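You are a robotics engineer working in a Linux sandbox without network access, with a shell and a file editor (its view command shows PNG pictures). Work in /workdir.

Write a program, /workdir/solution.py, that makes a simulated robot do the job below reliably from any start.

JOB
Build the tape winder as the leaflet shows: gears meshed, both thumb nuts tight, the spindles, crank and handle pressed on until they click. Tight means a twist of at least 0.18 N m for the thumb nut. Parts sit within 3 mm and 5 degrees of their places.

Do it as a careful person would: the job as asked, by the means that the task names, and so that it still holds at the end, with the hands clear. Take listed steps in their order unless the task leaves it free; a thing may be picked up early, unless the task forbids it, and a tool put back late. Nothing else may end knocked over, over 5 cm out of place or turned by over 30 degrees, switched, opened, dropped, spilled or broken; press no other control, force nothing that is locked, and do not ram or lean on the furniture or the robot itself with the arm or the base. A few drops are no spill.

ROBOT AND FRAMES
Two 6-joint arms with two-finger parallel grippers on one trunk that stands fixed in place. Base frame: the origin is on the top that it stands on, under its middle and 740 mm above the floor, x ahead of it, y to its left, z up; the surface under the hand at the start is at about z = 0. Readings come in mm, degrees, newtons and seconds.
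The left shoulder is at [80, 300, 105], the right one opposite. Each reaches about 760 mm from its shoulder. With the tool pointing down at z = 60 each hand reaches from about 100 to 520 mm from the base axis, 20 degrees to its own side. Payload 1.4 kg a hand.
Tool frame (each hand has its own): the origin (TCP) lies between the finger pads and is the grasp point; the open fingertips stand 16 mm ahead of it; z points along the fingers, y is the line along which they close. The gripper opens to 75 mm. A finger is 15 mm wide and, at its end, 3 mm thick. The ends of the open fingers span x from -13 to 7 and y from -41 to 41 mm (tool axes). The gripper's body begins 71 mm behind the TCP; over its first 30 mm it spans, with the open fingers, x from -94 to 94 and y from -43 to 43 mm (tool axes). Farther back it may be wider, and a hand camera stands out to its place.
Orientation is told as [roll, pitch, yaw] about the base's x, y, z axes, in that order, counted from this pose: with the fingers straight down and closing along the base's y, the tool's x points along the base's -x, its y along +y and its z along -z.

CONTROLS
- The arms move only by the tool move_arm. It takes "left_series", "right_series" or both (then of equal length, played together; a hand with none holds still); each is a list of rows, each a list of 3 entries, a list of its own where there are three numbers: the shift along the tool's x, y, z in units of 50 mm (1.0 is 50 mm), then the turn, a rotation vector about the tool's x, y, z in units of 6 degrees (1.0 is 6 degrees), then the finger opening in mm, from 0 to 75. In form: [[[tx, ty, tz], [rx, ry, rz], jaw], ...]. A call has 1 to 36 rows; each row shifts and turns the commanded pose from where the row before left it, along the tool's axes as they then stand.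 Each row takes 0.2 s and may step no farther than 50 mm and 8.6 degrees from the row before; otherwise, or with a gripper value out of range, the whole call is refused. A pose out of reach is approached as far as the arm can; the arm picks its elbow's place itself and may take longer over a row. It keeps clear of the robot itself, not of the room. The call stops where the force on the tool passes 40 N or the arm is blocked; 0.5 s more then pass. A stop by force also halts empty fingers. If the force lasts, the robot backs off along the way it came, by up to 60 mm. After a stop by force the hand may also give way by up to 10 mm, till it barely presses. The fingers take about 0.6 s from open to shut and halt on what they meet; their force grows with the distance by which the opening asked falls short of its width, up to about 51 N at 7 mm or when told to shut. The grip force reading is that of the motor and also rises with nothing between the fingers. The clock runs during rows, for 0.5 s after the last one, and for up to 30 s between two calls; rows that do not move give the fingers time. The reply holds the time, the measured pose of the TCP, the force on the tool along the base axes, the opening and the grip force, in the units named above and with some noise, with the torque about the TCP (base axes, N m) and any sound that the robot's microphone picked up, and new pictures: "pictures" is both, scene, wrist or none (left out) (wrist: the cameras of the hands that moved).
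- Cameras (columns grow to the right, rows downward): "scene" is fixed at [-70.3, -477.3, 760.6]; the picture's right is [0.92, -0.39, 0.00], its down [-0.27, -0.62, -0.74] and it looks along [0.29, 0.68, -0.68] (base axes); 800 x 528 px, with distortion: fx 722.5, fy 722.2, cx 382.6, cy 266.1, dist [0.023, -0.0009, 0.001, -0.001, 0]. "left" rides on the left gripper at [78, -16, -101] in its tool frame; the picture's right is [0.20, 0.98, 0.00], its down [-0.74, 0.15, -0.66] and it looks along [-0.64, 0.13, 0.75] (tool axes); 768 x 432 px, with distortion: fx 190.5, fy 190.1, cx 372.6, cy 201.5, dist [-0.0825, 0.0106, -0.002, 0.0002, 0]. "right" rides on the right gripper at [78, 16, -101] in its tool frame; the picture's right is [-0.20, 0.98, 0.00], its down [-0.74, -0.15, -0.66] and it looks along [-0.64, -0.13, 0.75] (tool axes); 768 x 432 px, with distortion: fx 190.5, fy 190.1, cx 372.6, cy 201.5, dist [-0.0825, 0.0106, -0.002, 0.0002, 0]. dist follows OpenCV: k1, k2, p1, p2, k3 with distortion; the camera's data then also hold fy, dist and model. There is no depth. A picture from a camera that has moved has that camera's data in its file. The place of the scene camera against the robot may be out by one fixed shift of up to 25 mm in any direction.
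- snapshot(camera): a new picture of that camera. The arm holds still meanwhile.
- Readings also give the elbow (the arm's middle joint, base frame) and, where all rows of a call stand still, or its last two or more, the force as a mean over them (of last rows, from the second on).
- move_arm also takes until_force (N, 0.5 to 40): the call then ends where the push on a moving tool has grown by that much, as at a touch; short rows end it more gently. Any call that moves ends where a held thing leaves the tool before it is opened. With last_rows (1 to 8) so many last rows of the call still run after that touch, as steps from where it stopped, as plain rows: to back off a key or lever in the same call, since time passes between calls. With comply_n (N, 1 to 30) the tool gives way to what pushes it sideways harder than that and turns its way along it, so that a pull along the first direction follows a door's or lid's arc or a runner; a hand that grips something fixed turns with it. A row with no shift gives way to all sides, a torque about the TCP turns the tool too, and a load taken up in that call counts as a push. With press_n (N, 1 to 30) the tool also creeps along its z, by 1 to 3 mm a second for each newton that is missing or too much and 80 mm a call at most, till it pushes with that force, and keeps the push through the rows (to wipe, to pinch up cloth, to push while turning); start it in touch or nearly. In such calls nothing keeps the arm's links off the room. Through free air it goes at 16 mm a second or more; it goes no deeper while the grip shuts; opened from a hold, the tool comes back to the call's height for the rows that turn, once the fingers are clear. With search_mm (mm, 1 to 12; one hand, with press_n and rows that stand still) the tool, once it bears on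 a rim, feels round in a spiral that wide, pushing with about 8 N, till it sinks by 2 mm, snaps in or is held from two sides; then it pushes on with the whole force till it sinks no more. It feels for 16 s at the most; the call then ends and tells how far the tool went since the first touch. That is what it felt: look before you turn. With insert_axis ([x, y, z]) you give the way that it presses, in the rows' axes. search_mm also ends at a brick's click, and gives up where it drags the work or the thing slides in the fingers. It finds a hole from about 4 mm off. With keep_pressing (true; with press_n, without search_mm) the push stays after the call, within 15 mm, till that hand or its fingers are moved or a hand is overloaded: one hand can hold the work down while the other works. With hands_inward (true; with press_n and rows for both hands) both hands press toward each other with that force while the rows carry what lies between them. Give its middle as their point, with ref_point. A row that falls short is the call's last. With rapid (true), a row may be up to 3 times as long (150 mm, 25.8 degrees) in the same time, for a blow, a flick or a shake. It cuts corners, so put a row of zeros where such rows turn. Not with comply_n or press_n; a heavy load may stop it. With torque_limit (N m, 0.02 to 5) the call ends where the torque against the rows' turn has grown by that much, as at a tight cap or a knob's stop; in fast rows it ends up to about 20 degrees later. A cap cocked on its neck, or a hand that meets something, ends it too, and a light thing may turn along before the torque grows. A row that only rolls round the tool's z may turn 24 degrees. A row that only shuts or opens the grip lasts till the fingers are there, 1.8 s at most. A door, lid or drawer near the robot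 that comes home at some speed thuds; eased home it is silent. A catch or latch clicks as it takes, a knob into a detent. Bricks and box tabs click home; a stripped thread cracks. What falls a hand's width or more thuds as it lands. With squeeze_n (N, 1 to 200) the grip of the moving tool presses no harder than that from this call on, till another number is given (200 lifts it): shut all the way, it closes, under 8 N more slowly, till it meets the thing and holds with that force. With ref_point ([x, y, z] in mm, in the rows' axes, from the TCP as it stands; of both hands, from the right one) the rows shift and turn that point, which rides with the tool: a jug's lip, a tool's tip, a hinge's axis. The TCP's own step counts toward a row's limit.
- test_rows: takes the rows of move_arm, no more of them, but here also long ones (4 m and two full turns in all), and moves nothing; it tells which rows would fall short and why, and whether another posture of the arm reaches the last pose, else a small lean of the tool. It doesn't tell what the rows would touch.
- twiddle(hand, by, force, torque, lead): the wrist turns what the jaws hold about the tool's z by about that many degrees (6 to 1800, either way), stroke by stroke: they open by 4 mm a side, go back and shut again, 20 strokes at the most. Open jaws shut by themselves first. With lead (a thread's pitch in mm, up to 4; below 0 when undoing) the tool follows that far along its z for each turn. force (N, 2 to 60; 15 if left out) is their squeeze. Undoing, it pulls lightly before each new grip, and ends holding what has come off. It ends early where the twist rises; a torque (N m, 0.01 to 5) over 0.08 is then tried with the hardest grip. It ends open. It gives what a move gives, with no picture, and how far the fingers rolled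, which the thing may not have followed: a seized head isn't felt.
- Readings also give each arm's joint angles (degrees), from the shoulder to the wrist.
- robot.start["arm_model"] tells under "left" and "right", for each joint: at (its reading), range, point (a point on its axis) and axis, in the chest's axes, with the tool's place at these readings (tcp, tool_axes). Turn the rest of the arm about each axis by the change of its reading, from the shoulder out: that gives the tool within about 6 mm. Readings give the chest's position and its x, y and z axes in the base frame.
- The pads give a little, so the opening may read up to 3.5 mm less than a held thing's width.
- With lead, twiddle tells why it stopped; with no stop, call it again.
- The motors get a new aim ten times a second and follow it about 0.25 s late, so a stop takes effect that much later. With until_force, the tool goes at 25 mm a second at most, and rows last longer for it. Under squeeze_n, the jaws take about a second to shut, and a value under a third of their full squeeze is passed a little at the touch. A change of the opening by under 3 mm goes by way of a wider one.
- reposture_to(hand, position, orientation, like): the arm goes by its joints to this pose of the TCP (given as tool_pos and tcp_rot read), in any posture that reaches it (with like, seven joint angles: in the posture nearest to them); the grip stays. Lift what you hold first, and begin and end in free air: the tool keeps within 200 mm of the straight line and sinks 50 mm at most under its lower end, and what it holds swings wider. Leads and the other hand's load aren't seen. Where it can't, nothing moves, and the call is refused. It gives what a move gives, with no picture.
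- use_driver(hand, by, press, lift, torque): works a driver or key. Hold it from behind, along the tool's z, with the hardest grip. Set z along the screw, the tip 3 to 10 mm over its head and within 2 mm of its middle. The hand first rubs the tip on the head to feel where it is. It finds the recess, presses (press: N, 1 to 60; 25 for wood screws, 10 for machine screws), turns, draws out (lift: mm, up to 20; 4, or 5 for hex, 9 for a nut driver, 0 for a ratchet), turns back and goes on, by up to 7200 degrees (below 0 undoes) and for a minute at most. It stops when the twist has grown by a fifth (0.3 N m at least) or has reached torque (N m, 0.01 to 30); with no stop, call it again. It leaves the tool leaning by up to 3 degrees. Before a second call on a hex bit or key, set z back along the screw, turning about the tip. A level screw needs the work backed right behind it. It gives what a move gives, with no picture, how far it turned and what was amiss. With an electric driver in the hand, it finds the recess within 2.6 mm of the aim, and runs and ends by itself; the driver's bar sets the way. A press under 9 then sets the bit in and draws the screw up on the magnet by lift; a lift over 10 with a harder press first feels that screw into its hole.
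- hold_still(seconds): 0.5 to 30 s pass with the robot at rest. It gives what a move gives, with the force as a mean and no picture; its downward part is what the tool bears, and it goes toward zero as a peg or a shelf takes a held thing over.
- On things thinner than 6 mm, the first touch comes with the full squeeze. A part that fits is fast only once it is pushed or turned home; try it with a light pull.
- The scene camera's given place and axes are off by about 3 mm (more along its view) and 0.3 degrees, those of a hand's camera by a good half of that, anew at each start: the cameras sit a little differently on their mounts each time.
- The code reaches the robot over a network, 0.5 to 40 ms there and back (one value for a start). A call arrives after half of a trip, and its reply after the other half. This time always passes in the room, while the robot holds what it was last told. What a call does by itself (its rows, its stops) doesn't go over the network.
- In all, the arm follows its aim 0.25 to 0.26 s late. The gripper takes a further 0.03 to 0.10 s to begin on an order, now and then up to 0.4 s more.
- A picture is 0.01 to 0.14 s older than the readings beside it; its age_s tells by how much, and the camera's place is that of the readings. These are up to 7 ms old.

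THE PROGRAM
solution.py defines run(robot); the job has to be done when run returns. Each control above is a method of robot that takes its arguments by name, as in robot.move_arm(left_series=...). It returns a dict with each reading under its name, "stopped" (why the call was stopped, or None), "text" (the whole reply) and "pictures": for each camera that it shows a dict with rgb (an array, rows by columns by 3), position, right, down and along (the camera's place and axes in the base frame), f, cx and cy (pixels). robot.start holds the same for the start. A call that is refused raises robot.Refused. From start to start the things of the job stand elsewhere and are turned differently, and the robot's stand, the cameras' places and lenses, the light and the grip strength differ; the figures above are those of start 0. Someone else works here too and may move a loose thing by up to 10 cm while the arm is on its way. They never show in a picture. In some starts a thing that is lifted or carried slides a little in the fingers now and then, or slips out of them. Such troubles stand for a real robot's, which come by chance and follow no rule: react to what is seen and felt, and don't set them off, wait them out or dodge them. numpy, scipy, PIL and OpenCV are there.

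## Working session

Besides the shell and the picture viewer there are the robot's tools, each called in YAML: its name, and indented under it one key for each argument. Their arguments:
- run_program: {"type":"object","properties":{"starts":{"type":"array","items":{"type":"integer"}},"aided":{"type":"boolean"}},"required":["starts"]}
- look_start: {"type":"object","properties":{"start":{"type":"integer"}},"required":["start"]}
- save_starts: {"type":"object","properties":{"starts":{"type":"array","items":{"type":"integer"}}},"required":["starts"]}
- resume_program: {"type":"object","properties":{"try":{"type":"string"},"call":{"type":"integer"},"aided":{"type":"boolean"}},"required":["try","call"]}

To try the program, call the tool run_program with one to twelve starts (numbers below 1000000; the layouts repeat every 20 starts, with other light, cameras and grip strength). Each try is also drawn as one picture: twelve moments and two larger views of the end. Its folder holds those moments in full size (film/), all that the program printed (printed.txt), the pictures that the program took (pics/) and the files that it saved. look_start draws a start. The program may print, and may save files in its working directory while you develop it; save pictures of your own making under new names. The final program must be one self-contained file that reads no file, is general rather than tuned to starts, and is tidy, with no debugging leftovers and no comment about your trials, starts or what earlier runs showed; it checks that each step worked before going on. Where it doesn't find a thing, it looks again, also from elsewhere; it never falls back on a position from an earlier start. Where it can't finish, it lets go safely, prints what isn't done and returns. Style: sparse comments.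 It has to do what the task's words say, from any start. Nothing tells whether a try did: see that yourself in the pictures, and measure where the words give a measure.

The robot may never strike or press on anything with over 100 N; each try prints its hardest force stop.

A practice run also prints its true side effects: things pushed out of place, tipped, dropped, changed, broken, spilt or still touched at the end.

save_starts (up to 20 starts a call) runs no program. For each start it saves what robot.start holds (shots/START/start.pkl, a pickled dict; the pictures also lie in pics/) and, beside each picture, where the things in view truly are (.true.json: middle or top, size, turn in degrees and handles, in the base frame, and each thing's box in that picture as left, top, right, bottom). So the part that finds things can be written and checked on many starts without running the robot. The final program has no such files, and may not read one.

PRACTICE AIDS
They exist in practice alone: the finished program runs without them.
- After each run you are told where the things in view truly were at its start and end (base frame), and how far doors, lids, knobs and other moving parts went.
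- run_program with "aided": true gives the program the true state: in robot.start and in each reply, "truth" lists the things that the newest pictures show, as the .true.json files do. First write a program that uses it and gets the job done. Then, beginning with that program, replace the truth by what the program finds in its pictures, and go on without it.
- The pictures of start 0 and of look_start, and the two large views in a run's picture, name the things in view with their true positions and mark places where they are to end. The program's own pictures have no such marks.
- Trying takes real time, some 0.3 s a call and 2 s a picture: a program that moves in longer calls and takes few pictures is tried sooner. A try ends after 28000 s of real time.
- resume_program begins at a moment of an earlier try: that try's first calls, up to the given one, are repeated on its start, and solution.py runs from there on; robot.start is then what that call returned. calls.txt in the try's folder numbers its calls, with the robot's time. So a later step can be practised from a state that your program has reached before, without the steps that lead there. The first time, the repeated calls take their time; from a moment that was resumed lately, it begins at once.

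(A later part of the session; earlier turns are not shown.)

```bash
cd /workdir; ls; wc -l src/*.py; cat dev/full.py; cat dev/build.py; cat src/f_job.py
```

```text
dev
pics
runs
shots
solution.py
src
start0
   85 src/a_geo.py
  129 src/b_parts.py
  236 src/c_view.py
  126 src/d_arm.py
  330 src/e_world.py
  598 src/f_job.py
 1504 total
import sys; sys.path.insert(0,'/workdir/dev')
from harness import *
from main import run
import glob,sys,re
def source(debug=True):
    s=''.join(open(f).read() for f in sorted(glob.glob('/workdir/src/*.py')))
    if not debug: s=''.join(l for l in s.splitlines(True) if '#DBG' not in l)
    return s
def load():
    import types,numpy as np
    open('/workdir/dev/main.py','w').write(source())
    m=types.ModuleType('main'); m.__file__='/workdir/dev/main.py'; sys.modules['main']=m
    np.set_printoptions(precision=2,suppress=True,linewidth=200)
    m.dbg=lambda *a: print(*[round(float(x),2) if isinstance(x,(float,np.floating)) else x for x in a])
    exec(compile(source(),'/workdir/dev/main.py','exec'),m.__dict__); return m
if __name__=='__main__': open('/workdir/solution.py','w').write(source(False))


# ---------------------------------------------------------------- the job

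OVERHEAD = 98.
LOOKOUTS = [(270, 190, 140, 0, 0), (300, 30, 120, -45, 0), (290, 170, 120, -80, 0), (290, 200, 120, 70, 0),
            (300, 450, 120, 25, 0), (320, 150, 120, -10, 20)]
FURTHER = [(200, 110, 150, -55, 0), (350, 300, 140, 0, 0), (340, -90, 130, -55, 15), (290, 560, 130, 50, 0),
           (200, 400, 150, 35, 0), (400, 90, 130, -30, 5), (190, -60, 140, -70, 0), (400, 480, 130, 25, 5)]
# The crank goes on with its end over the double gear's hub, which bears it while the handle is pressed on.
CRANK_SEAT, CRANK_AT_REST = upright([*STUDS[2], 46], 120 * DEG), -60 * DEG
NUT_SEAT, THREAD, PITCH = 60.1, 7.3, 1.25

# The leaflet's steps: the part, its seat on the base, and the height at which it starts to go on.
STEPS = [*[(BEARING, upright([*p, 17.5]), 23.2) for p in STUDS],
         (SPINDLE_GEAR, upright([*STUDS[0], 17.5]), 24.5),
         (CRANK_GEAR, upright([*STUDS[2], 17.5]), 24.5),
         (DOUBLE_GEAR, upright([*STUDS[1], 17.5]), 28.),
         *[(PILLAR, upright([*p, PLATE]), ROD_TOP) for p in RODS],
         (DECK, upright([RODS[0][0], 0, 50]), ROD_TOP),
         *[(WASHER, upright([*p, 58.1]), ROD_TOP) for p in RODS],
         *[(NUT, upright([*p, NUT_SEAT + THREAD]), ROD_TOP) for p in RODS],
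         (IDLER, upright([RODS[0][0], PEG, 58.1]), 63.5),
         (DRIVE, upright([*STUDS[0], 58.2]), 63.5),
         (CRANK, CRANK_SEAT, 55.5),
         (HANDLE, CRANK_SEAT @ pose((0, -CRANK_ARM, 8.2)), 66.)]
NUT_GRIP, STROKE, TWIST = tool_pose((0, 0, 7 + TIP)), 106, .3
CLICKING = (IDLER, DRIVE, CRANK, HANDLE)
RIDERS = {IDLER: (DECK, (0, PEG, 8.1)), HANDLE: (CRANK, (0, -CRANK_ARM, 8.2))}


def clearance(tool, jaw, points):
    """Roughly the least distance from the points to the fingers and the gripper's body."""
    x, y, z = at(inv(tool), points).T
    y = np.abs(y) - jaw / 2
    thick, back = np.interp(z, [-55, -10, 16], [26, 7, 3]), np.interp(z, [-45, -10, 2, 16], [-45, -25, -17, -5.5])
    fingers = np.max([x - 7, back - x, -y, y - thick, z - TIP], 0)
    housing = np.max([np.abs(x) - 94, y + jaw / 2 - 50, z + 66], 0)
    return min(fingers.min(), housing.min() - 4)


def borne_out(view, body, least=.25):
    return (view.supports.get(body) or 0) > .45 and view.agreement.get(body, 0) > least


class Builder:
    def __init__(self, robot):
        self.robot, self.arm = robot, Arm(robot)
        self.world = World(self.arm)
        self.held, self.likeness, self.mounted, self.sources = None, 0., [], {}

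    # Looking

    def look(self, view=None, fingers=False):
        """Takes in the last picture, gives up loose parts that have gone, and looks out for all that is missing."""
        world, view = self.world, view or self.world.view()
        for body, support in world.see(view, fingers).items():
            near = body.parent is None and (fingers or norm(body.T[:3, 3] - view.eye) < 300)
            if near and support is not None and support < (.35 if fingers else .08):
                dbg("gone", body.kind.name, body.index, support)  #DBG
                world.lose(body, rough=False)
        if world.discover(view, [b for b in world.bodies if b.T is None]):
            world.see(view, fingers)
        deck = world.body(DECK)
        if deck.T is not None and deck.parent is None and borne_out(view, deck) and view.reversed_deck(deck.T):
            deck.T = deck.T @ upright((0, 0, 0), np.pi)
            dbg("deck reversed")  #DBG
        dbg_view(self, view)  #DBG
        return view

    def visit(self, x, y, z, yaw, lean):
        goal = tool_pose((x, y, z + 25 * bool(self.held)), yaw * DEG, lean * DEG)
        self.arm.follow(self.arm.route(goal), still=2, picture=True)
        return self.look(fingers=self.arm.width > 74)

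    def survey(self):
        """Looks round, then goes through the same pictures again with what they taught about the arm."""
        world = self.world
        views = [self.visit(*lookout) for lookout in LOOKOUTS]
        world.forget()
        for view in views:
            self.look(view, True)
        self.arm.limits[1, 3] -= max(0, world.x[3] - .5 * DEG)  # the wrist meets its stop that much sooner
        dbg("cal", world.x[:6] / DEG, world.x[6], world.x[7:12] / DEG, world.x[12:15], world.x[15:18] / DEG, world.fingers.T[:3, 3])  #DBG

    def search(self, body):
        self.rise()
        body.rough = True
        last = (self.world.tool()[:3, 3] if body.last is None else body.last)[:2]
        for lookout in sorted(LOOKOUTS + FURTHER, key=lambda p: norm(p[:2] - last)):
            self.visit(*lookout)
            if body.T is not None:
                return
        raise Trouble(f"the {body.kind.name} is nowhere in sight")

    def askance(self, tool):
        """The pose rolled about the fingers, to the side where the wrist has more room, for a second view."""
        return tool @ upright((0, 0, 0), np.copysign(70 * DEG, self.arm.ik(tool)[5]))

    def off(self, body, seat):
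        """How far the body is from the seat, in mm and degrees."""
        return between(seat, inv(self.world.base.T) @ self.world.place_of(body)) / spread(1, 1)

    # Moving

    def over(self, goal):
        """The pose above the goal at which the hand and its load clear everything on the table."""
        points = [[7, 0, TIP], [-5.5, 0, TIP]]
        if self.held:
            points = np.vstack([points, at(self.held.T, self.held.kind.points)])
        return raised(goal, max(0, OVERHEAD - at(goal, points)[:, 2].min()))

    def rise(self):
        self.arm.follow(self.arm.route(self.world.reading_for(self.over(self.world.tool())), pace=10))

    def hover(self, goal, **options):
        """Goes up, across and down to the goal."""
        here, stops = self.world.tool(), [raised(goal, 14)]
        if norm((goal - here)[:2, 3]) > 12 or norm(between(here, goal)[3:]) > 10 * DEG:
            stops = [self.over(here), self.over(stops[0])] + stops
        way = self.arm.route(*map(self.world.reading_for, stops))
        if self.arm.settle(self.world.reading_for(goal), way, **options)["stopped"]:
            raise Trouble("the hand was stopped on its way")

    def align(self, goal, within=.7):
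        """Brings the tool to rest at the goal, closely across and roughly in height."""
        read = self.world.reading_for(goal)
        for attempt in range(5):
            error = between(self.arm.read, read)
            dbg("  align", error[:3], error[3:] / DEG)  #DBG
            if norm(error[:2]) < within + .15 * attempt and abs(error[2]) < 2.5 + attempt and norm(error[3:]) < .8 * DEG:
                break
            self.arm.settle(nudged(read, -error * (.35 if attempt and norm(error[:3]) < 2 else 0)))

    def shift(self, height, **options):
        """Goes straight up or down by the height."""
        return self.arm.glide(self.world.reading_for(raised(self.world.tool(), height)), **options)

    def descend(self, goal, beyond):
        """Goes the last stretch down to a grip, in small steps where the joints stick. Returns how far short it ends."""
        world, arm, gaps = self.world, self.arm, []
        self.shift(goal[2, 3] + 1.5 - world.tool()[2, 3])
        for _ in range(7):
            left = between(world.tool(), goal)[:3]
            dbg("  at grip", left)  #DBG
            gaps.append(-left[2])
            aside = left[:2] * .7 * (norm(left[:2]) > 1.8)
            if left[2] > beyond:
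                self.shift(1)
            elif (left[2] < -.9 or aside.any()) and (len(gaps) < 4 or np.ptp(gaps[-4:]) > 1.2):
                arm.play([nudged(arm.aim, np.r_[aside, np.clip(left[2], -2.2, 0), 0, 0, 0])] * 2)
            else:
                break
        return world.tool()[2, 3] - goal[2, 3]

    def press(self, force, depth, pace=3.):
        """Goes down till the push has grown by the force, and eases off."""
        arm, aim, read = self.arm, self.arm.aim, self.arm.read
        reply = self.shift(-depth - 1.3 * force - 3, pace=pace, touching=True, until_force=force)
        if not reply["stopped"]:
            arm.play(line(arm.aim, raised(arm.aim, arm.read[2, 3] - arm.aim[2, 3])))
        dbg("  press", force, bool(reply["stopped"]), reply["left_force"], between(read, arm.read)[:3], between(aim, arm.aim)[:3])  #DBG

    def roll(self, place, grip, start, end, drop=0., step=7., **options):
        """Turns the tool from one yaw to another about an upright axis; `grip` is its pose on that axis at yaw 0."""
        yaws = np.linspace(start, end, int(abs(end - start) / (step * DEG)) + 2)[1:]
        goals = [upright(place - UP * drop * min(1, (i + 1) / 2), yaw) @ grip for i, yaw in enumerate(yaws)]
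        return self.arm.follow(self.world.angles_for(goals), rapid=step > 8, **options)

    # Choosing grips

    def obstacles(self, but):
        return np.vstack([at(self.world.place_of(b), b.kind.points) for b in self.world.known() if b is not but])

    def cost(self, tool, jaw, points, headroom):
        """How awkward a tool pose is: out of reach, close to things, far round, or with the camera by the shoulder."""
        arm = self.arm
        read = self.world.reading_for(raised(tool, headroom + 10))
        q = arm.ik(read)
        miss = between(arm.fk(q), read)
        margin = min((q - arm.limits[0]).min(), (arm.limits[1] - q).min()) / DEG
        return (20 * norm(miss / spread(1, 1)) + 2 * max(0, 4 - margin) + max(0, 55 - q[2] / DEG) / 2
                + max(0, 9 - clearance(tool, jaw, points)) ** 2 / 2 + abs(q[5]) / DEG / 30
                + max(0, 85 - norm(at(tool, [78, 0, -101])[:2] - arm.pivots[0, :2])))

    def grip_on(self, body, yaw, lean=0.):
        tool = tool_pose((0, 0, 0), yaw, lean)
        tip = tool[:3, :3] @ [.5, 0, TIP]
        tool[:3, 3] = at(self.world.place_of(body), [0, 0, body.kind.tips + 6.5 * np.sin(lean)]) - tip
        return tool

    def seat_costs(self, kind, hold, seat, travel, points):
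        """Cost and tool yaw for each way in which a part, held like that, can be brought to its seat."""
        goal = self.world.base.T @ seat
        poses = [goal] if kind.turns else [upright(goal[:3, 3], self.arm.radial(goal) + turn * DEG - heading(inv(hold)))
                                           for turn in range(-80, 81, 16)]
        return [(self.cost(T @ inv(hold), kind.width + 9, points, travel + 4), heading(T @ inv(hold))) for T in poses]

    def choose_grip(self, body, seat, travel):
        """Yaw and lean of the tool, to suit the arm both where the part lies and at its seat."""
        kind, points, T = body.kind, self.obstacles(body), self.world.place_of(body)
        yaws = self.arm.radial(T) + np.arange(-80, 81, 20) * DEG
        if kind.turns:
            yaws = [heading(T) + (side + off) * DEG for side in (-90, 90) for off in ((0,) if kind is DECK else (-20, 0, 20))]
        best = (np.inf,)
        for lean in np.arange(0, 33, 4) * DEG:
            later = None
            for yaw in yaws:
                grip = self.grip_on(body, yaw, lean)
                if kind.turns or later is None:
                    later = min(self.seat_costs(kind, inv(grip) @ T, seat, travel, points))[0]
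                now = self.cost(grip, kind.width + 14, points, kind.height - kind.tips + 5)
                best = min(best, (now + later + lean / DEG / 2, yaw, lean))
            if best[0] < lean / DEG / 2 + 4 + 12 * kind.turns:
                break
        dbg("grip", kind.name, best[0], best[1] / DEG, best[2] / DEG, self.arm.ik(self.grip_on(body, *best[1:])) / DEG)  #DBG
        return best[1:]

    def choose_yaw(self, body, seat, travel, tried):
        """The seat, turned to suit the arm if the held part is round, and to give a fresh view after a miss."""
        options = self.seat_costs(body.kind, body.T, seat, travel, self.obstacles(body))
        cost, yaw = min(options, key=lambda o: o[0] + sum(5 * max(0, 1 - abs(wrap(o[1] - old))) for old in tried))
        dbg("yaw", cost)  #DBG
        tried.append(yaw)
        return seat if body.kind.turns else upright(seat[:3, 3], yaw - heading(inv(body.T)) - heading(self.world.base.T))

    # One part

    def pick(self, body, seat, travel):
        world, arm, kind = self.world, self.arm, body.kind
        yaw, lean = self.choose_grip(body, seat, travel)
        rise = kind.height - kind.tips + 5
        for extra, doubt in ((28, 4), (0, .3)) if body.rough else ((0, (1, 1, .1)),):
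            above = raised(self.grip_on(body, yaw, lean), rise + extra)
            self.hover(self.askance(above) if extra else above, jaw=kind.width + 14, picture=True)
            world.loosen(body, spread(doubt, 0))
            expected = body.T
            view = self.look()
            dbg("  above", None if body.T is None else (body.T - expected)[:3, 3], view.supports.get(body), view.agreement.get(body))  #DBG
            if body.T is not None and not borne_out(view, body, .15):
                world.lose(body)
            if body.T is None or norm((body.T - expected)[:3, 3]) > 15 or kind.turns and abs(wrap(heading(body.T) - heading(expected))) > .3:
                raise Trouble("it is not where it was")
        grip = self.grip_on(body, yaw, lean)
        self.align(raised(grip, rise), 1.)
        if self.descend(grip, np.clip(kind.tips + 1, 2, 5)) > 3 - min(kind.tips, 0):
            world.lose(body)
            raise Trouble("something is in the fingers' way")
        arm.wait(2, jaw=0, picture=True, squeeze_n=200)
        if abs(arm.width + 1 - kind.width) > 3.5:
            world.lose(body)
            raise Trouble("the fingers missed it")
        place = world.tool() @ self.centred(body)
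        if body.parent is None:
            body.T[:2, 3] = place[:2, 3]
            world.loosen(body, spread((1, 1, .2), (.5, .5, 0)))
            self.likeness = self.look().agreement.get(body, 0)
        if body.T is None:
            body.T = place
        if body.parent is None:
            self.sources[kind] = body.T
        world.set(body, self.centred(body), spread((.4, .15, .5), (.5, 1, .5)), TOOL)
< truncated lines 294-335 >
...       return seat
        carrier, peg = RIDERS[kind]
        return upright([*at(self.world.body(carrier).T, peg)[:2], seat[2, 3]], heading(seat))

    def present(self, body, seat, travel):
        """Holds the body just over where it goes on, and looks at both."""
        world = self.world
        self.hover(self.poised(body, seat, travel + 4), picture=True)
        world.loosen(body, spread((.5, .1, 1), (.3, 2, .3)))
        world.loosen(world.base, spread((.5, .5, 0), (0, 0, .3)))
        before, view = body.T, self.look()
        self.check_base(view)
        if not borne_out(view, body) or norm((body.T - before)[:3, 3]) > 1.5 or view.agreement[body] < .65 * self.likeness:
            down = -world.tool()[2, :3]
            poses = [nudged(before, np.r_[down * slid, 0, turn * DEG, 0]) for slid in (0, 4, 8) for turn in (0, -10, 10)]
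            world.relocate(view, body, [body.T] + poses, spread((1.5, .3, 2), (.5, 4, 1)))
        self.likeness = view.agreement.get(body, 0)
        dbg("  in hand", self.arm.width, body.T[:3, 3], between(body.T, pose(R=DOWN))[3:] / DEG, view.agreement.get(body), view.agreement.get(world.base))  #DBG

    def mesh(self, body, seat):
        """Twists the gear to and fro under a light push till its teeth drop between those of both neighbours."""
        world = self.world
        yaw, way = heading(world.place_of(body)), -np.sign(self.arm.q[5] + 1e-6)
        self.arm.glide(world.reading_for(self.poised(body, seat, 7.5)), pace=2.5, touching=True, still=2)
        for turn in np.array([8] * 5 + [-8] * 8 + [8] * 3) * way * DEG:
            off = self.off(body, seat)
            dbg("  mesh", off)  #DBG
            if off[2] < 5.5 or norm(off[:2]) > 3.5:
                break
            place = at(world.base.T @ seat, [0, 0, min(off[2], 9.5) - 3.5])
            self.roll(place, inv(body.T), yaw, yaw + turn, touching=True, still=2)
            yaw += turn

    def clicked(self, body):
        return body.kind in CLICKING and any("snap" in sound for sound in self.arm.sounds)

    def push_home(self, body, seat, travel, leeway):
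        """Presses the body down, harder if it sticks on the way. Tells whether it got home."""
        kind, left = body.kind, self.off(body, seat)[2]
        home = 10 if kind is WASHER else min(5, .62 * travel)
        for force in (6, 8, 11, 14) if kind in CLICKING else (6, 8, 11):
            self.press(force, max(left, 0), 4. if left > 20 else 2.5)
            *aside, left = self.off(body, seat)[:3]
            dbg("  in", self.off(body, seat), *self.arm.sounds)  #DBG
            if self.clicked(body):
                return True
            if norm(aside) > leeway or force > 6 and left > max(travel - 2, home + .8):
                return False
            if kind not in CLICKING and left < (home if force > 6 else home - 2.5):
                return True
        return False

    def insert(self, body, seat, travel, miss):
        """Tries the seat, then points round it that lie that far off."""
        for k in range(5):
            aside = np.r_[spin(UP * (k * np.pi / 2 + miss))[:2, 0] * miss * (k > 0), 0, 0, 0, 0]
            if k:
                self.shift(travel + 6 - self.off(body, seat)[2])
            self.align(self.poised(body, nudged(seat, aside), travel + 4))
            dbg("  over", self.off(body, seat), aside[:2])  #DBG
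            if body.kind is DOUBLE_GEAR:
                self.mesh(body, seat)
            if self.push_home(body, seat, travel, 3.3 + miss / 2):
                return
            if not miss:
                break
        raise Trouble("it does not go on")

    def release(self, body, seat):
        """Lets go, and checks from above that the body sits on its seat."""
        world, kind = self.world, body.kind
        left = upright(seat[:3, 3], heading(inv(world.base.T) @ world.place_of(body)))
        self.held = self.arm.load = None
        self.arm.wait(2, jaw=kind.width + 9)
        play = 2 if kind is HANDLE else .3
        sigma = spread((play, play, 2), (1, 1, 3 * bool(kind.teeth or kind.turns)))
        world.set(body, left, sigma, world.base)
        self.shift(max(25, kind.height - kind.tips + 12), still=2, picture=True)
        for again in (False, True):
            if again:
                self.hover(self.askance(raised(world.tool(), 10)), picture=True)
            view = self.look()
            if not borne_out(view, body):
                world.relocate(view, body, [raised(left, z) for z in (0, 4, 8, 13)], sigma)
            dbg("  left at", self.off(body, seat), view.supports.get(body), view.agreement.get(body))  #DBG
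            if borne_out(view, body) or self.clicked(body):
                break
        if self.clicked(body):
            return
        if not borne_out(view, body, .18):
            world.lose(body)
            raise Trouble("it did not stay where it was put")
        if self.off(body, seat)[2] > 2.5:
            raise Trouble("it stands too high")

    def recover(self):
        """Gets the hand clear after a mishap, with its load if it still has one."""
        if self.held and not self.arm.load:
            self.world.lose(self.held)
            self.held = None
        if not self.held:
            self.arm.wait(2, jaw=min(75, self.arm.width + 12))
        self.rise()

    def mount(self, kind, seat, entry):
        world = self.world
        body = min((b for b in world.bodies if b.kind is kind and b not in self.mounted),
                   key=lambda b: np.inf if b.T is None else norm(b.T[:2, 3] - self.arm.pivots[0, :2]))
        travel, tried = entry - seat[2, 3], []
        for _ in range(10):
            try:
                for needed in (world.base, body):
                    if needed.T is None:
                        self.search(needed)
                if self.held is not body:
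                    self.pick(body, seat, travel)
                leaning = -body.T[2, 2] < np.cos(10 * DEG)
                if leaning and (kind is HANDLE or kind in (IDLER, DRIVE) and len(tried) > 1):
                    self.put_down(self.sources[NUT][:3, 3])
                    self.pick(body, seat, travel)
                if kind in RIDERS:
                    world.loosen(world.body(RIDERS[kind][0]), spread((.3, .3, 0), (0, 0, 4 if tried else 1)))
                miss = (0, 1.6, 2.8)[len(tried) % 3]
                turned = self.choose_yaw(body, seat, travel, tried)
                self.present(body, self.on_carrier(kind, turned), travel)
                aimed = self.on_carrier(kind, turned)
                self.insert(body, aimed, travel, miss)
                self.release(body, aimed)
                self.mounted.append(body)
                dbg_mark("placed " + kind.name)  #DBG
                return body
            except Trouble as why:
                print(f"{kind.name}: {why}")
                dbg("TROUBLE", kind.name, why)  #DBG
                self.recover()
        raise Trouble(f"the {kind.name} is not in place")

    # A nut, given by the point on the base at which its underside is reckoned to be

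    def swing(self, point, turn, **options):
        """Turns the hand about the nut's rod, to that many degrees from the arm's direction. Returns how far it went."""
        place = at(self.world.base.T, point)
        out = self.arm.radial(pose(place))
        start = wrap(heading(self.world.tool()) - out)
        self.roll(place, NUT_GRIP, out + start, out + turn * DEG, **options)
        return start - wrap(heading(self.world.tool()) - out)

    def take_nut(self, point, turn, squeeze, look):
        world, arm = self.world, self.arm
        self.swing(point + UP * .7, turn, step=18, jaw=42, picture=look, still=2)
        if look:
            world.loosen(world.base, spread((1, 1, 0), (0, 0, 1)))
            self.check_base(self.look())
        goal = upright(at(world.base.T, point), heading(world.tool())) @ NUT_GRIP
        dbg("  nut", self.mounted[-1].T[:3, 3], between(world.tool(), goal)[:3], "base", world.base.T[:2, 3], heading(world.base.T) / DEG, arm.reply["time"])  #DBG
        if norm(between(world.tool(), goal)[:3]) > 2.5:
            arm.glide(world.reading_for(goal), pace=2)
        arm.wait(1, jaw=0, squeeze_n=squeeze)
        if abs(arm.width + 1 - NUT.width) > 4:
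            raise Trouble("the fingers missed it")

    def run_down(self, nut, point, idle):
        """Turns the nut on, stroke by stroke, till it stops. `idle` gathers the twist read while it runs free."""
        arm = self.arm
        for stroke in range(16):
            self.take_nut(point, STROKE, 20, stroke % 5 == 0)
            fast = point[2] > NUT_SEAT + 1.6
            turned = self.swing(point, -STROKE, step=15 if fast else 7, drop=1.5, touching=True, torque_limit=.25 if fast else .12)
            stopped, twist = arm.reply["stopped"], arm.reply["left_torque"][2]
            nut.T[2, 3] = point[2] = max(NUT_SEAT, point[2] - PITCH * turned / (2 * np.pi))
            self.world.loosen(nut, spread((0, 0, .3), 0))
            dbg("  stroke", turned / DEG, point[2] - NUT_SEAT, stopped, arm.reply["left_torque"], arm.reply["left_force"], arm.width)  #DBG
            arm.wait(1, jaw=42)
            if not stopped:
                idle.append(twist)
            elif point[2] < NUT_SEAT + 3:
                return
        raise Trouble("it does not come down")

    def tighten(self, point, idle):
        """Turns on in small steps, with the hardest grip, till the twist read is well over the one asked."""
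        arm = self.arm
        self.take_nut(point, 50, 200, True)
        place, yaw, twists = at(self.world.base.T, point), heading(self.world.tool()), [0.]
        while len(twists) < 32 and np.mean(twists[-2:]) < TWIST:
            self.roll(place, NUT_GRIP, yaw, yaw - 4 * DEG, 1.5, touching=True, still=2)
            twists.append(arm.reply["left_torque"][2] - idle)
            yaw -= 4 * DEG
        dbg("  twists", np.array(twists), idle)  #DBG
        arm.play(line(arm.aim, arm.read))
        arm.wait(1, jaw=42)
        if np.mean(twists[-2:]) < TWIST:
            raise Trouble("it is not tight yet")
        print(f"thumb nut: tightened with {twists[-1]:.2f} N m")

    def screw(self, nut, seat):
        point, idle = seat[:3, 3].copy(), []
        for _ in range(4):
            try:
                if self.world.base.T is None:
                    self.search(self.world.base)
                place = at(self.world.base.T, point)
                self.hover(upright(place + UP * 20, self.arm.radial(pose(place)) + STROKE * DEG) @ NUT_GRIP, jaw=42, picture=True)
                self.check_base(self.look())
                self.shift(-19)
                self.run_down(nut, point, idle)
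                self.tighten(point, np.median(idle or .1))
                self.shift(25)
                dbg_mark("tight")  #DBG
                return
            except Trouble as why:
                print(f"thumb nut: {why}")
                dbg("TROUBLE", "screw", why)  #DBG
                self.recover()
        raise Trouble("the thumb nut is not tight")

    # The crank

    def crank_angle(self):
        x, y = self.world.body(HANDLE).T[:2, 3] - STUDS[2]
        return np.arctan2(x, -y)

    def turn_crank(self):
        """Pushes the crank round, with its handle loose between the fingers, till it points as in the leaflet."""
        world, crank, handle = self.world, self.world.body(CRANK), self.world.body(HANDLE)
        grip = tool_pose((0, -CRANK_ARM, 22 + TIP), -90 * DEG)
        rest, slack, way = upright(CRANK_SEAT[:3, 3], CRANK_AT_REST), 10 * DEG, 0
        for _ in range(5):
            left = wrap(self.crank_angle() - CRANK_AT_REST - np.pi / 2) + np.pi / 2
            dbg("crank off", left / DEG, wrap(heading(crank.T) - CRANK_AT_REST) / DEG, handle.T[:3, 3])  #DBG
            if abs(left) < 2.5 * DEG:
                return
            slack, way = np.clip(slack + way * left * .8, 2 * DEG, 18 * DEG), np.sign(left)
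            place, end = at(world.base.T, rest[:3, 3]), heading(world.base.T @ rest)
            start = upright(place, end + left) @ grip
            self.hover(raised(start, 18), jaw=HANDLE.width + 14)
            self.align(raised(start, 18), 1.2)
            self.descend(start, 4)
            self.arm.wait(1, jaw=HANDLE.width + 2.5)
            self.roll(place, grip, end + left, end - way * slack, step=4, still=2)
            dbg("  turned", between(world.tool(), upright(place, end) @ grip), self.arm.width, self.arm.reply["left_force"])  #DBG
            self.arm.wait(1, jaw=HANDLE.width + 14)
            world.set(crank, rest, spread((.3, .3, .5), (.5, .5, 6)), world.base)
            world.set(handle, rest @ pose(RIDERS[HANDLE][1]), spread((3, 3, .5), (.5, .5, 0)), world.base)
            self.shift(35, still=2, picture=True)
            view = self.look()
            if not borne_out(view, handle, .15):
                break
        raise Trouble("the crank does not point as in the leaflet")

    # The whole

    def build(self, steps):
        """Works through the steps, striking off each one that is done."""
        while steps:
            kind, seat, entry = steps[0]
            body = self.mount(kind, seat, entry)
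            if kind is NUT:
                self.screw(body, seat)
            if kind is HANDLE:
                self.turn_crank()
            del steps[0]

    def inspect(self):
        """Looks the winder over from two sides. Returns the names of the outer parts that neither view bears out."""
        self.rise()
        x, y = self.world.base.T[:2, 3]
        views = [self.visit(x - 10, y + side, 135, yaw, 0) for side, yaw in ((-25, 0), (-10, -70))]
        outer = [b for b in self.mounted if b.kind not in (BEARING, SPINDLE_GEAR, PILLAR, WASHER)]
        dbg("final", [(b.kind.name, [(round(v.supports.get(b) or -1, 2), round(v.agreement.get(b, -1), 2)) for v in views]) for b in outer])  #DBG
        dbg("crank", heading(self.world.body(CRANK).T) / DEG)  #DBG
        return [b.kind.name for b in outer if not any(borne_out(view, b, .15) for view in views)]

    def withdraw(self):
        """Puts back whatever is still held and takes the hand clear."""
        if self.held:
            self.put_down(self.sources[self.held.kind][:3, 3])
        self.rise()
        self.arm.follow(self.arm.route(raised(self.arm.read, 30)), jaw=75)


def run(robot):
    builder, steps = Builder(robot), list(STEPS)
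    builder = dbg_builder(robot)  #DBG
    try:
        builder.survey()
        builder.build(steps)
        amiss = builder.inspect()
        print(f"Not seen in place at the end: {', '.join(amiss)}." if amiss else "The tape winder is built.")
    except (Trouble, robot.Refused) as why:
        print(f"Stopped: {why}. Not done: {', '.join(step[0].name for step in steps)}.")
    try:
        builder.withdraw()
    except (Trouble, robot.Refused):
        robot.move_arm(left_series=[[[0, 0, 0], [0, 0, 0], 75]])
```

```bash
cd /workdir; sed -n 265,315p src/f_job.py; cat src/a_geo.py src/d_arm.py
```

```text
        dbg("  held", self.likeness, arm.width, arm.reply["left_grasp_force"], body.T[:3, 3], "was", (inv(world.tool()) @ place)[:3, 3])  #DBG
        self.shift(14)

    def centred(self, body):
        """The body's pose on the tool once the fingers have shut on it."""
        T = inv(self.world.tool()) @ self.world.place_of(body)
        T[1, 3] = self.world.fingers.T[1, 3]
        return T

    def put_down(self, place):
        """Stands the held body at a free place on the table, turned as it was found."""
        world, body = self.world, self.held
        self.hover(upright(place + UP * 10, heading(self.sources[body.kind])) @ inv(body.T))
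        for force in (6, 8):
            gap = world.place_of(body)[2, 3] - place[2]
            if gap > 1.5:
                self.press(force, gap, 2.5)
        T = world.place_of(body)
        dbg("  put down", T[:3, 3] - place)  #DBG
        self.held = self.arm.load = None
        self.arm.wait(2, jaw=body.kind.width + 12)
        world.set(body, upright([*T[:2, 3], place[2]], heading(T)), spread((2, 2, .3), 0))
        self.shift(body.kind.height - body.kind.tips + 8)

    def check_base(self, view):
        world, base = self.world, self.world.base
        if base.T is not None and not borne_out(view, base):
            world.relocate(view, base, [base.T], spread((8, 8, .2), (.1, .1, 5)))
        if base.T is None or not borne_out(view, base):
            world.lose(base)
            raise Trouble("the base is not where it was")

    def poised(self, body, seat, height):
        """The tool's pose with the held body that high over the seat."""
        return raised(self.world.base.T @ seat, height) @ inv(body.T)

    def on_carrier(self, kind, seat):
        """The seat, moved along with the part that bears it if that one has play."""
        if kind not in RIDERS:
            return seat
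        carrier, peg = RIDERS[kind]
        return upright([*at(self.world.body(carrier).T, peg)[:2], seat[2, 3]], heading(seat))

    def present(self, body, seat, travel):
        """Holds the body just over where it goes on, and looks at both."""
        world = self.world
        self.hover(self.poised(body, seat, travel + 4), picture=True)
        world.loosen(body, spread((.5, .1, 1), (.3, 2, .3)))
        world.loosen(world.base, spread((.5, .5, 0), (0, 0, .3)))
        before, view = body.T, self.look()
        self.check_base(view)
"""Builds the tape winder with the left arm, guided by its wrist camera.

A Kalman filter fits edge models of the parts to every picture and, along with their poses, learns
how the arm truly stands against its readings. Lengths are in mm.
"""
import cv2
import numpy as np
from scipy.spatial.transform import Rotation

DEG = np.pi / 180
DOWN = np.diag([-1., 1., -1.])
UP = np.array([0., 0., 1.])
norm = np.linalg.norm


class Trouble(Exception):
    pass


def spin(v):
    return cv2.Rodrigues(np.asarray(v, float))[0]


def pose(p=(0, 0, 0), R=np.eye(3)):
    T = np.eye(4)
    T[:3, :3], T[:3, 3] = R, p
    return T


def upright(p, yaw=0.):
    return pose(p, spin(UP * yaw))


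def tool_pose(p, yaw=0., lean=0.):
    return pose(p, spin(UP * yaw) @ spin([0, -lean, 0]) @ DOWN)


def at(T, points):
    return np.asarray(points, float) @ T[:3, :3].T + T[:3, 3]


def inv(T):
    return pose(-T[:3, :3].T @ T[:3, 3], T[:3, :3].T)


def nudged(T, step):
    return pose(T[:3, 3] + step[:3], spin(step[3:]) @ T[:3, :3])


def raised(T, height):
    return pose(T[:3, 3] + UP * height, T[:3, :3])


def between(A, B):
    return np.r_[B[:3, 3] - A[:3, 3], Rotation.from_matrix(B[:3, :3] @ A[:3, :3].T).as_rotvec()]


def line(start, goal, pace=30., turn=6.):
    step = between(start, goal)
    count = int(max(norm(step[:3]) / pace, norm(step[3:]) / (turn * DEG))) + 1
    return [nudged(start, step * (i + 1) / count) for i in range(count)]


def heading(T):
    return np.arctan2(-T[0, 1], T[1, 1])


def wrap(angle, period=2 * np.pi):
    return (angle + period / 2) % period - period / 2


def frame(position, axes):
    u, _, vt = np.linalg.svd(np.array(axes, float).T)
    return pose(position, u @ vt)


def lever(point):
    """Carries a twist about the origin over to the point."""
    M = np.eye(6)
    M[:3, 3:] = np.cross(np.eye(3), point).T
    return M


def spread(shift, turn):
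    return np.r_[np.broadcast_to(shift, 3), np.broadcast_to(turn, 3) * DEG].astype(float)


# ---------------------------------------------------------------- the arm

class Arm:
    """The left arm as its motors see it. `aim` follows the commanded pose and `read` the measured one."""
    JOINTS = [0, 1, 3, 4, 5, 6]
    LAG = np.array([.2, .7, .45, .35, .2, .25]) * DEG

    def __init__(self, robot):
        self.robot, start = robot, robot.start
        model, chest = start["arm_model"]["left"], np.array(start["chest position"])
        self.zero = np.radians(model["at"])[self.JOINTS]
        self.limits = np.radians(model["range"])[self.JOINTS].T + np.array([[3], [-3]]) * DEG
        self.pivots = np.array(model["point"])[self.JOINTS] + chest
        self.axes = np.array([a / norm(a) for a in np.array(model["axis"])[self.JOINTS]])
        self.home = frame(model["tcp"] + chest, model["tool_axes"])
        self.sounds = []
        self.take(start)
        self.aim, self.jaw, self.load = self.read, 75., None

    def chain(self, q):
        """Tool pose, and the joints' pivots and axes."""
        T, pivots, axes = np.eye(4), [], []
        for pivot, axis, angle in zip(self.pivots, self.axes, q - self.zero):
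            pivots.append(at(T, pivot))
            axes.append(T[:3, :3] @ axis)
            R = spin(axis * angle)
            T = T @ pose(pivot - R @ pivot, R)
        return T @ self.home, np.array(pivots), np.array(axes)

    def fk(self, q):
        return self.chain(q)[0]

    def radial(self, T):
        out = T[:2, 3] - self.pivots[0, :2]
        return np.arctan2(out[1], out[0])

    def ik(self, goal, q=None):
        """Joint angles within their limits; where the pose is out of reach, the tool's turn gives way first."""
        if q is None:
            q = np.r_[-self.radial(goal), self.q[1:5], wrap(heading(goal) - self.radial(goal))]
        weights = np.array([1, 1, 1, 40, 40, 40])
        for _ in range(60):
            T, pivots, axes = self.chain(q)
            J = np.c_[np.cross(axes, T[:3, 3] - pivots), axes].T * weights[:, None]
            error = between(T, goal) * weights
            free = np.ones(6)
            for _ in range(2):
                A = J * free
                step = np.linalg.solve(A.T @ A + np.eye(6) * 4, A.T @ error)
                free *= ~(((q <= self.limits[0]) & (step < 0)) | ((q >= self.limits[1]) & (step > 0)))
            size = np.abs(step).max()
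            q = np.clip(q + step * min(1, .3 / (size + 1e-12)), *self.limits)
            if size < 2e-6:
                break
        return q

    def take(self, reply):
        self.reply, self.width = reply, reply["left_grip_width"]
        self.sounds += [str(reply["heard"])] if "heard" in reply else []
        turn = Rotation.from_euler("xyz", reply["left_tcp_rot"], degrees=True).as_matrix()
        self.read = pose(reply["left_tool_pos"], turn @ DOWN)
        self.q = self.ik(self.read, np.radians(reply["left_joint angles"])[self.JOINTS])
        return reply

    def play(self, aims, jaw=None, picture=False, **options):
        """Commands the poses, one to a row."""
        self.jaw = self.jaw if jaw is None else float(np.clip(jaw, 0, 75))
        while aims:
            batch, aims, rows = aims[:36], aims[36:], []
            for aim in batch:
                step = between(np.eye(4), inv(self.aim) @ aim)
                rows.append([(step[:3] / 50).tolist(), (step[3:] / (6 * DEG)).tolist(), self.jaw])
                self.aim = aim
            reply = self.take(self.robot.move_arm(
                left_series=rows, pictures="wrist" if picture and not aims else "none", **options))
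            if reply["stopped"]:
                self.aim = self.read
                break
        if self.load and abs(self.width + 1 - self.load) > 4.5:
            self.load = None
            raise Trouble("it is not in the fingers")
        return reply

    def wait(self, rows=1, **options):
        return self.play([self.aim] * rows, **options)

    def follow(self, angles, still=1, touching=False, **options):
        """Runs through the joint angles, leading each joint by as much as friction holds it back."""
        aims, last, lead = [self.aim], self.q, 0
        for q in angles:
            if q is not last:
                lead = self.LAG * np.clip((q - last) / (.1 * DEG), -1, 1)
            aims += line(aims[-1], self.fk(q + lead), 45, 24 if options.get("rapid") else 8)
            last = q
        reply = self.play(aims[1:] + aims[-1:] * still, **options)
        if not (touching or reply["stopped"]):
            self.aim = self.fk(self.q + lead)
        return reply

    def route(self, *goals, pace=30.):
        """Joint angles along straight lines through the goals."""
        angles = [self.q]
        for goal in goals:
            first, last = angles[-1], self.ik(goal)
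            start = self.fk(first)
            turn = max(norm(between(start, goal)[3:]), abs(last[5] - first[5] - last[0] + first[0]))
            count = int(max(norm((goal - start)[:3, 3]) / pace, turn / (7 * DEG))) + 1
            for share in np.arange(1, count + 1) / count:
                q = first + (last - first) * share
                angles.append(self.ik(pose((start + (goal - start) * share)[:3, 3], self.fk(q)[:3, :3]), q))
        return angles[1:]

    def glide(self, goal, pace=5., **options):
        """A short straight move that first takes up the slack."""
        angles = self.route(goal, pace=pace)
        return self.follow([self.q + np.clip(angles[0] - self.q, -.1 * DEG, .1 * DEG)] + angles, **options)

    def settle(self, goal, before=(), **options):
        """Comes down on the goal with every joint turning the same way each time, so that a repeat cancels its error."""
        q = self.ik(goal)
        above = self.ik(raised(goal, 10), q)
        way = np.where(np.abs(above - q) > .2 * DEG, np.sign(above - q), [1, 1, 1, 1, -1, 1])
        wide = np.clip(above + way * .9 * DEG, *self.limits + np.array([[-2], [2]]) * DEG)
        return self.follow([*before, wide, wide, above, above, (above + q) / 2, q], still=2, **options)
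```

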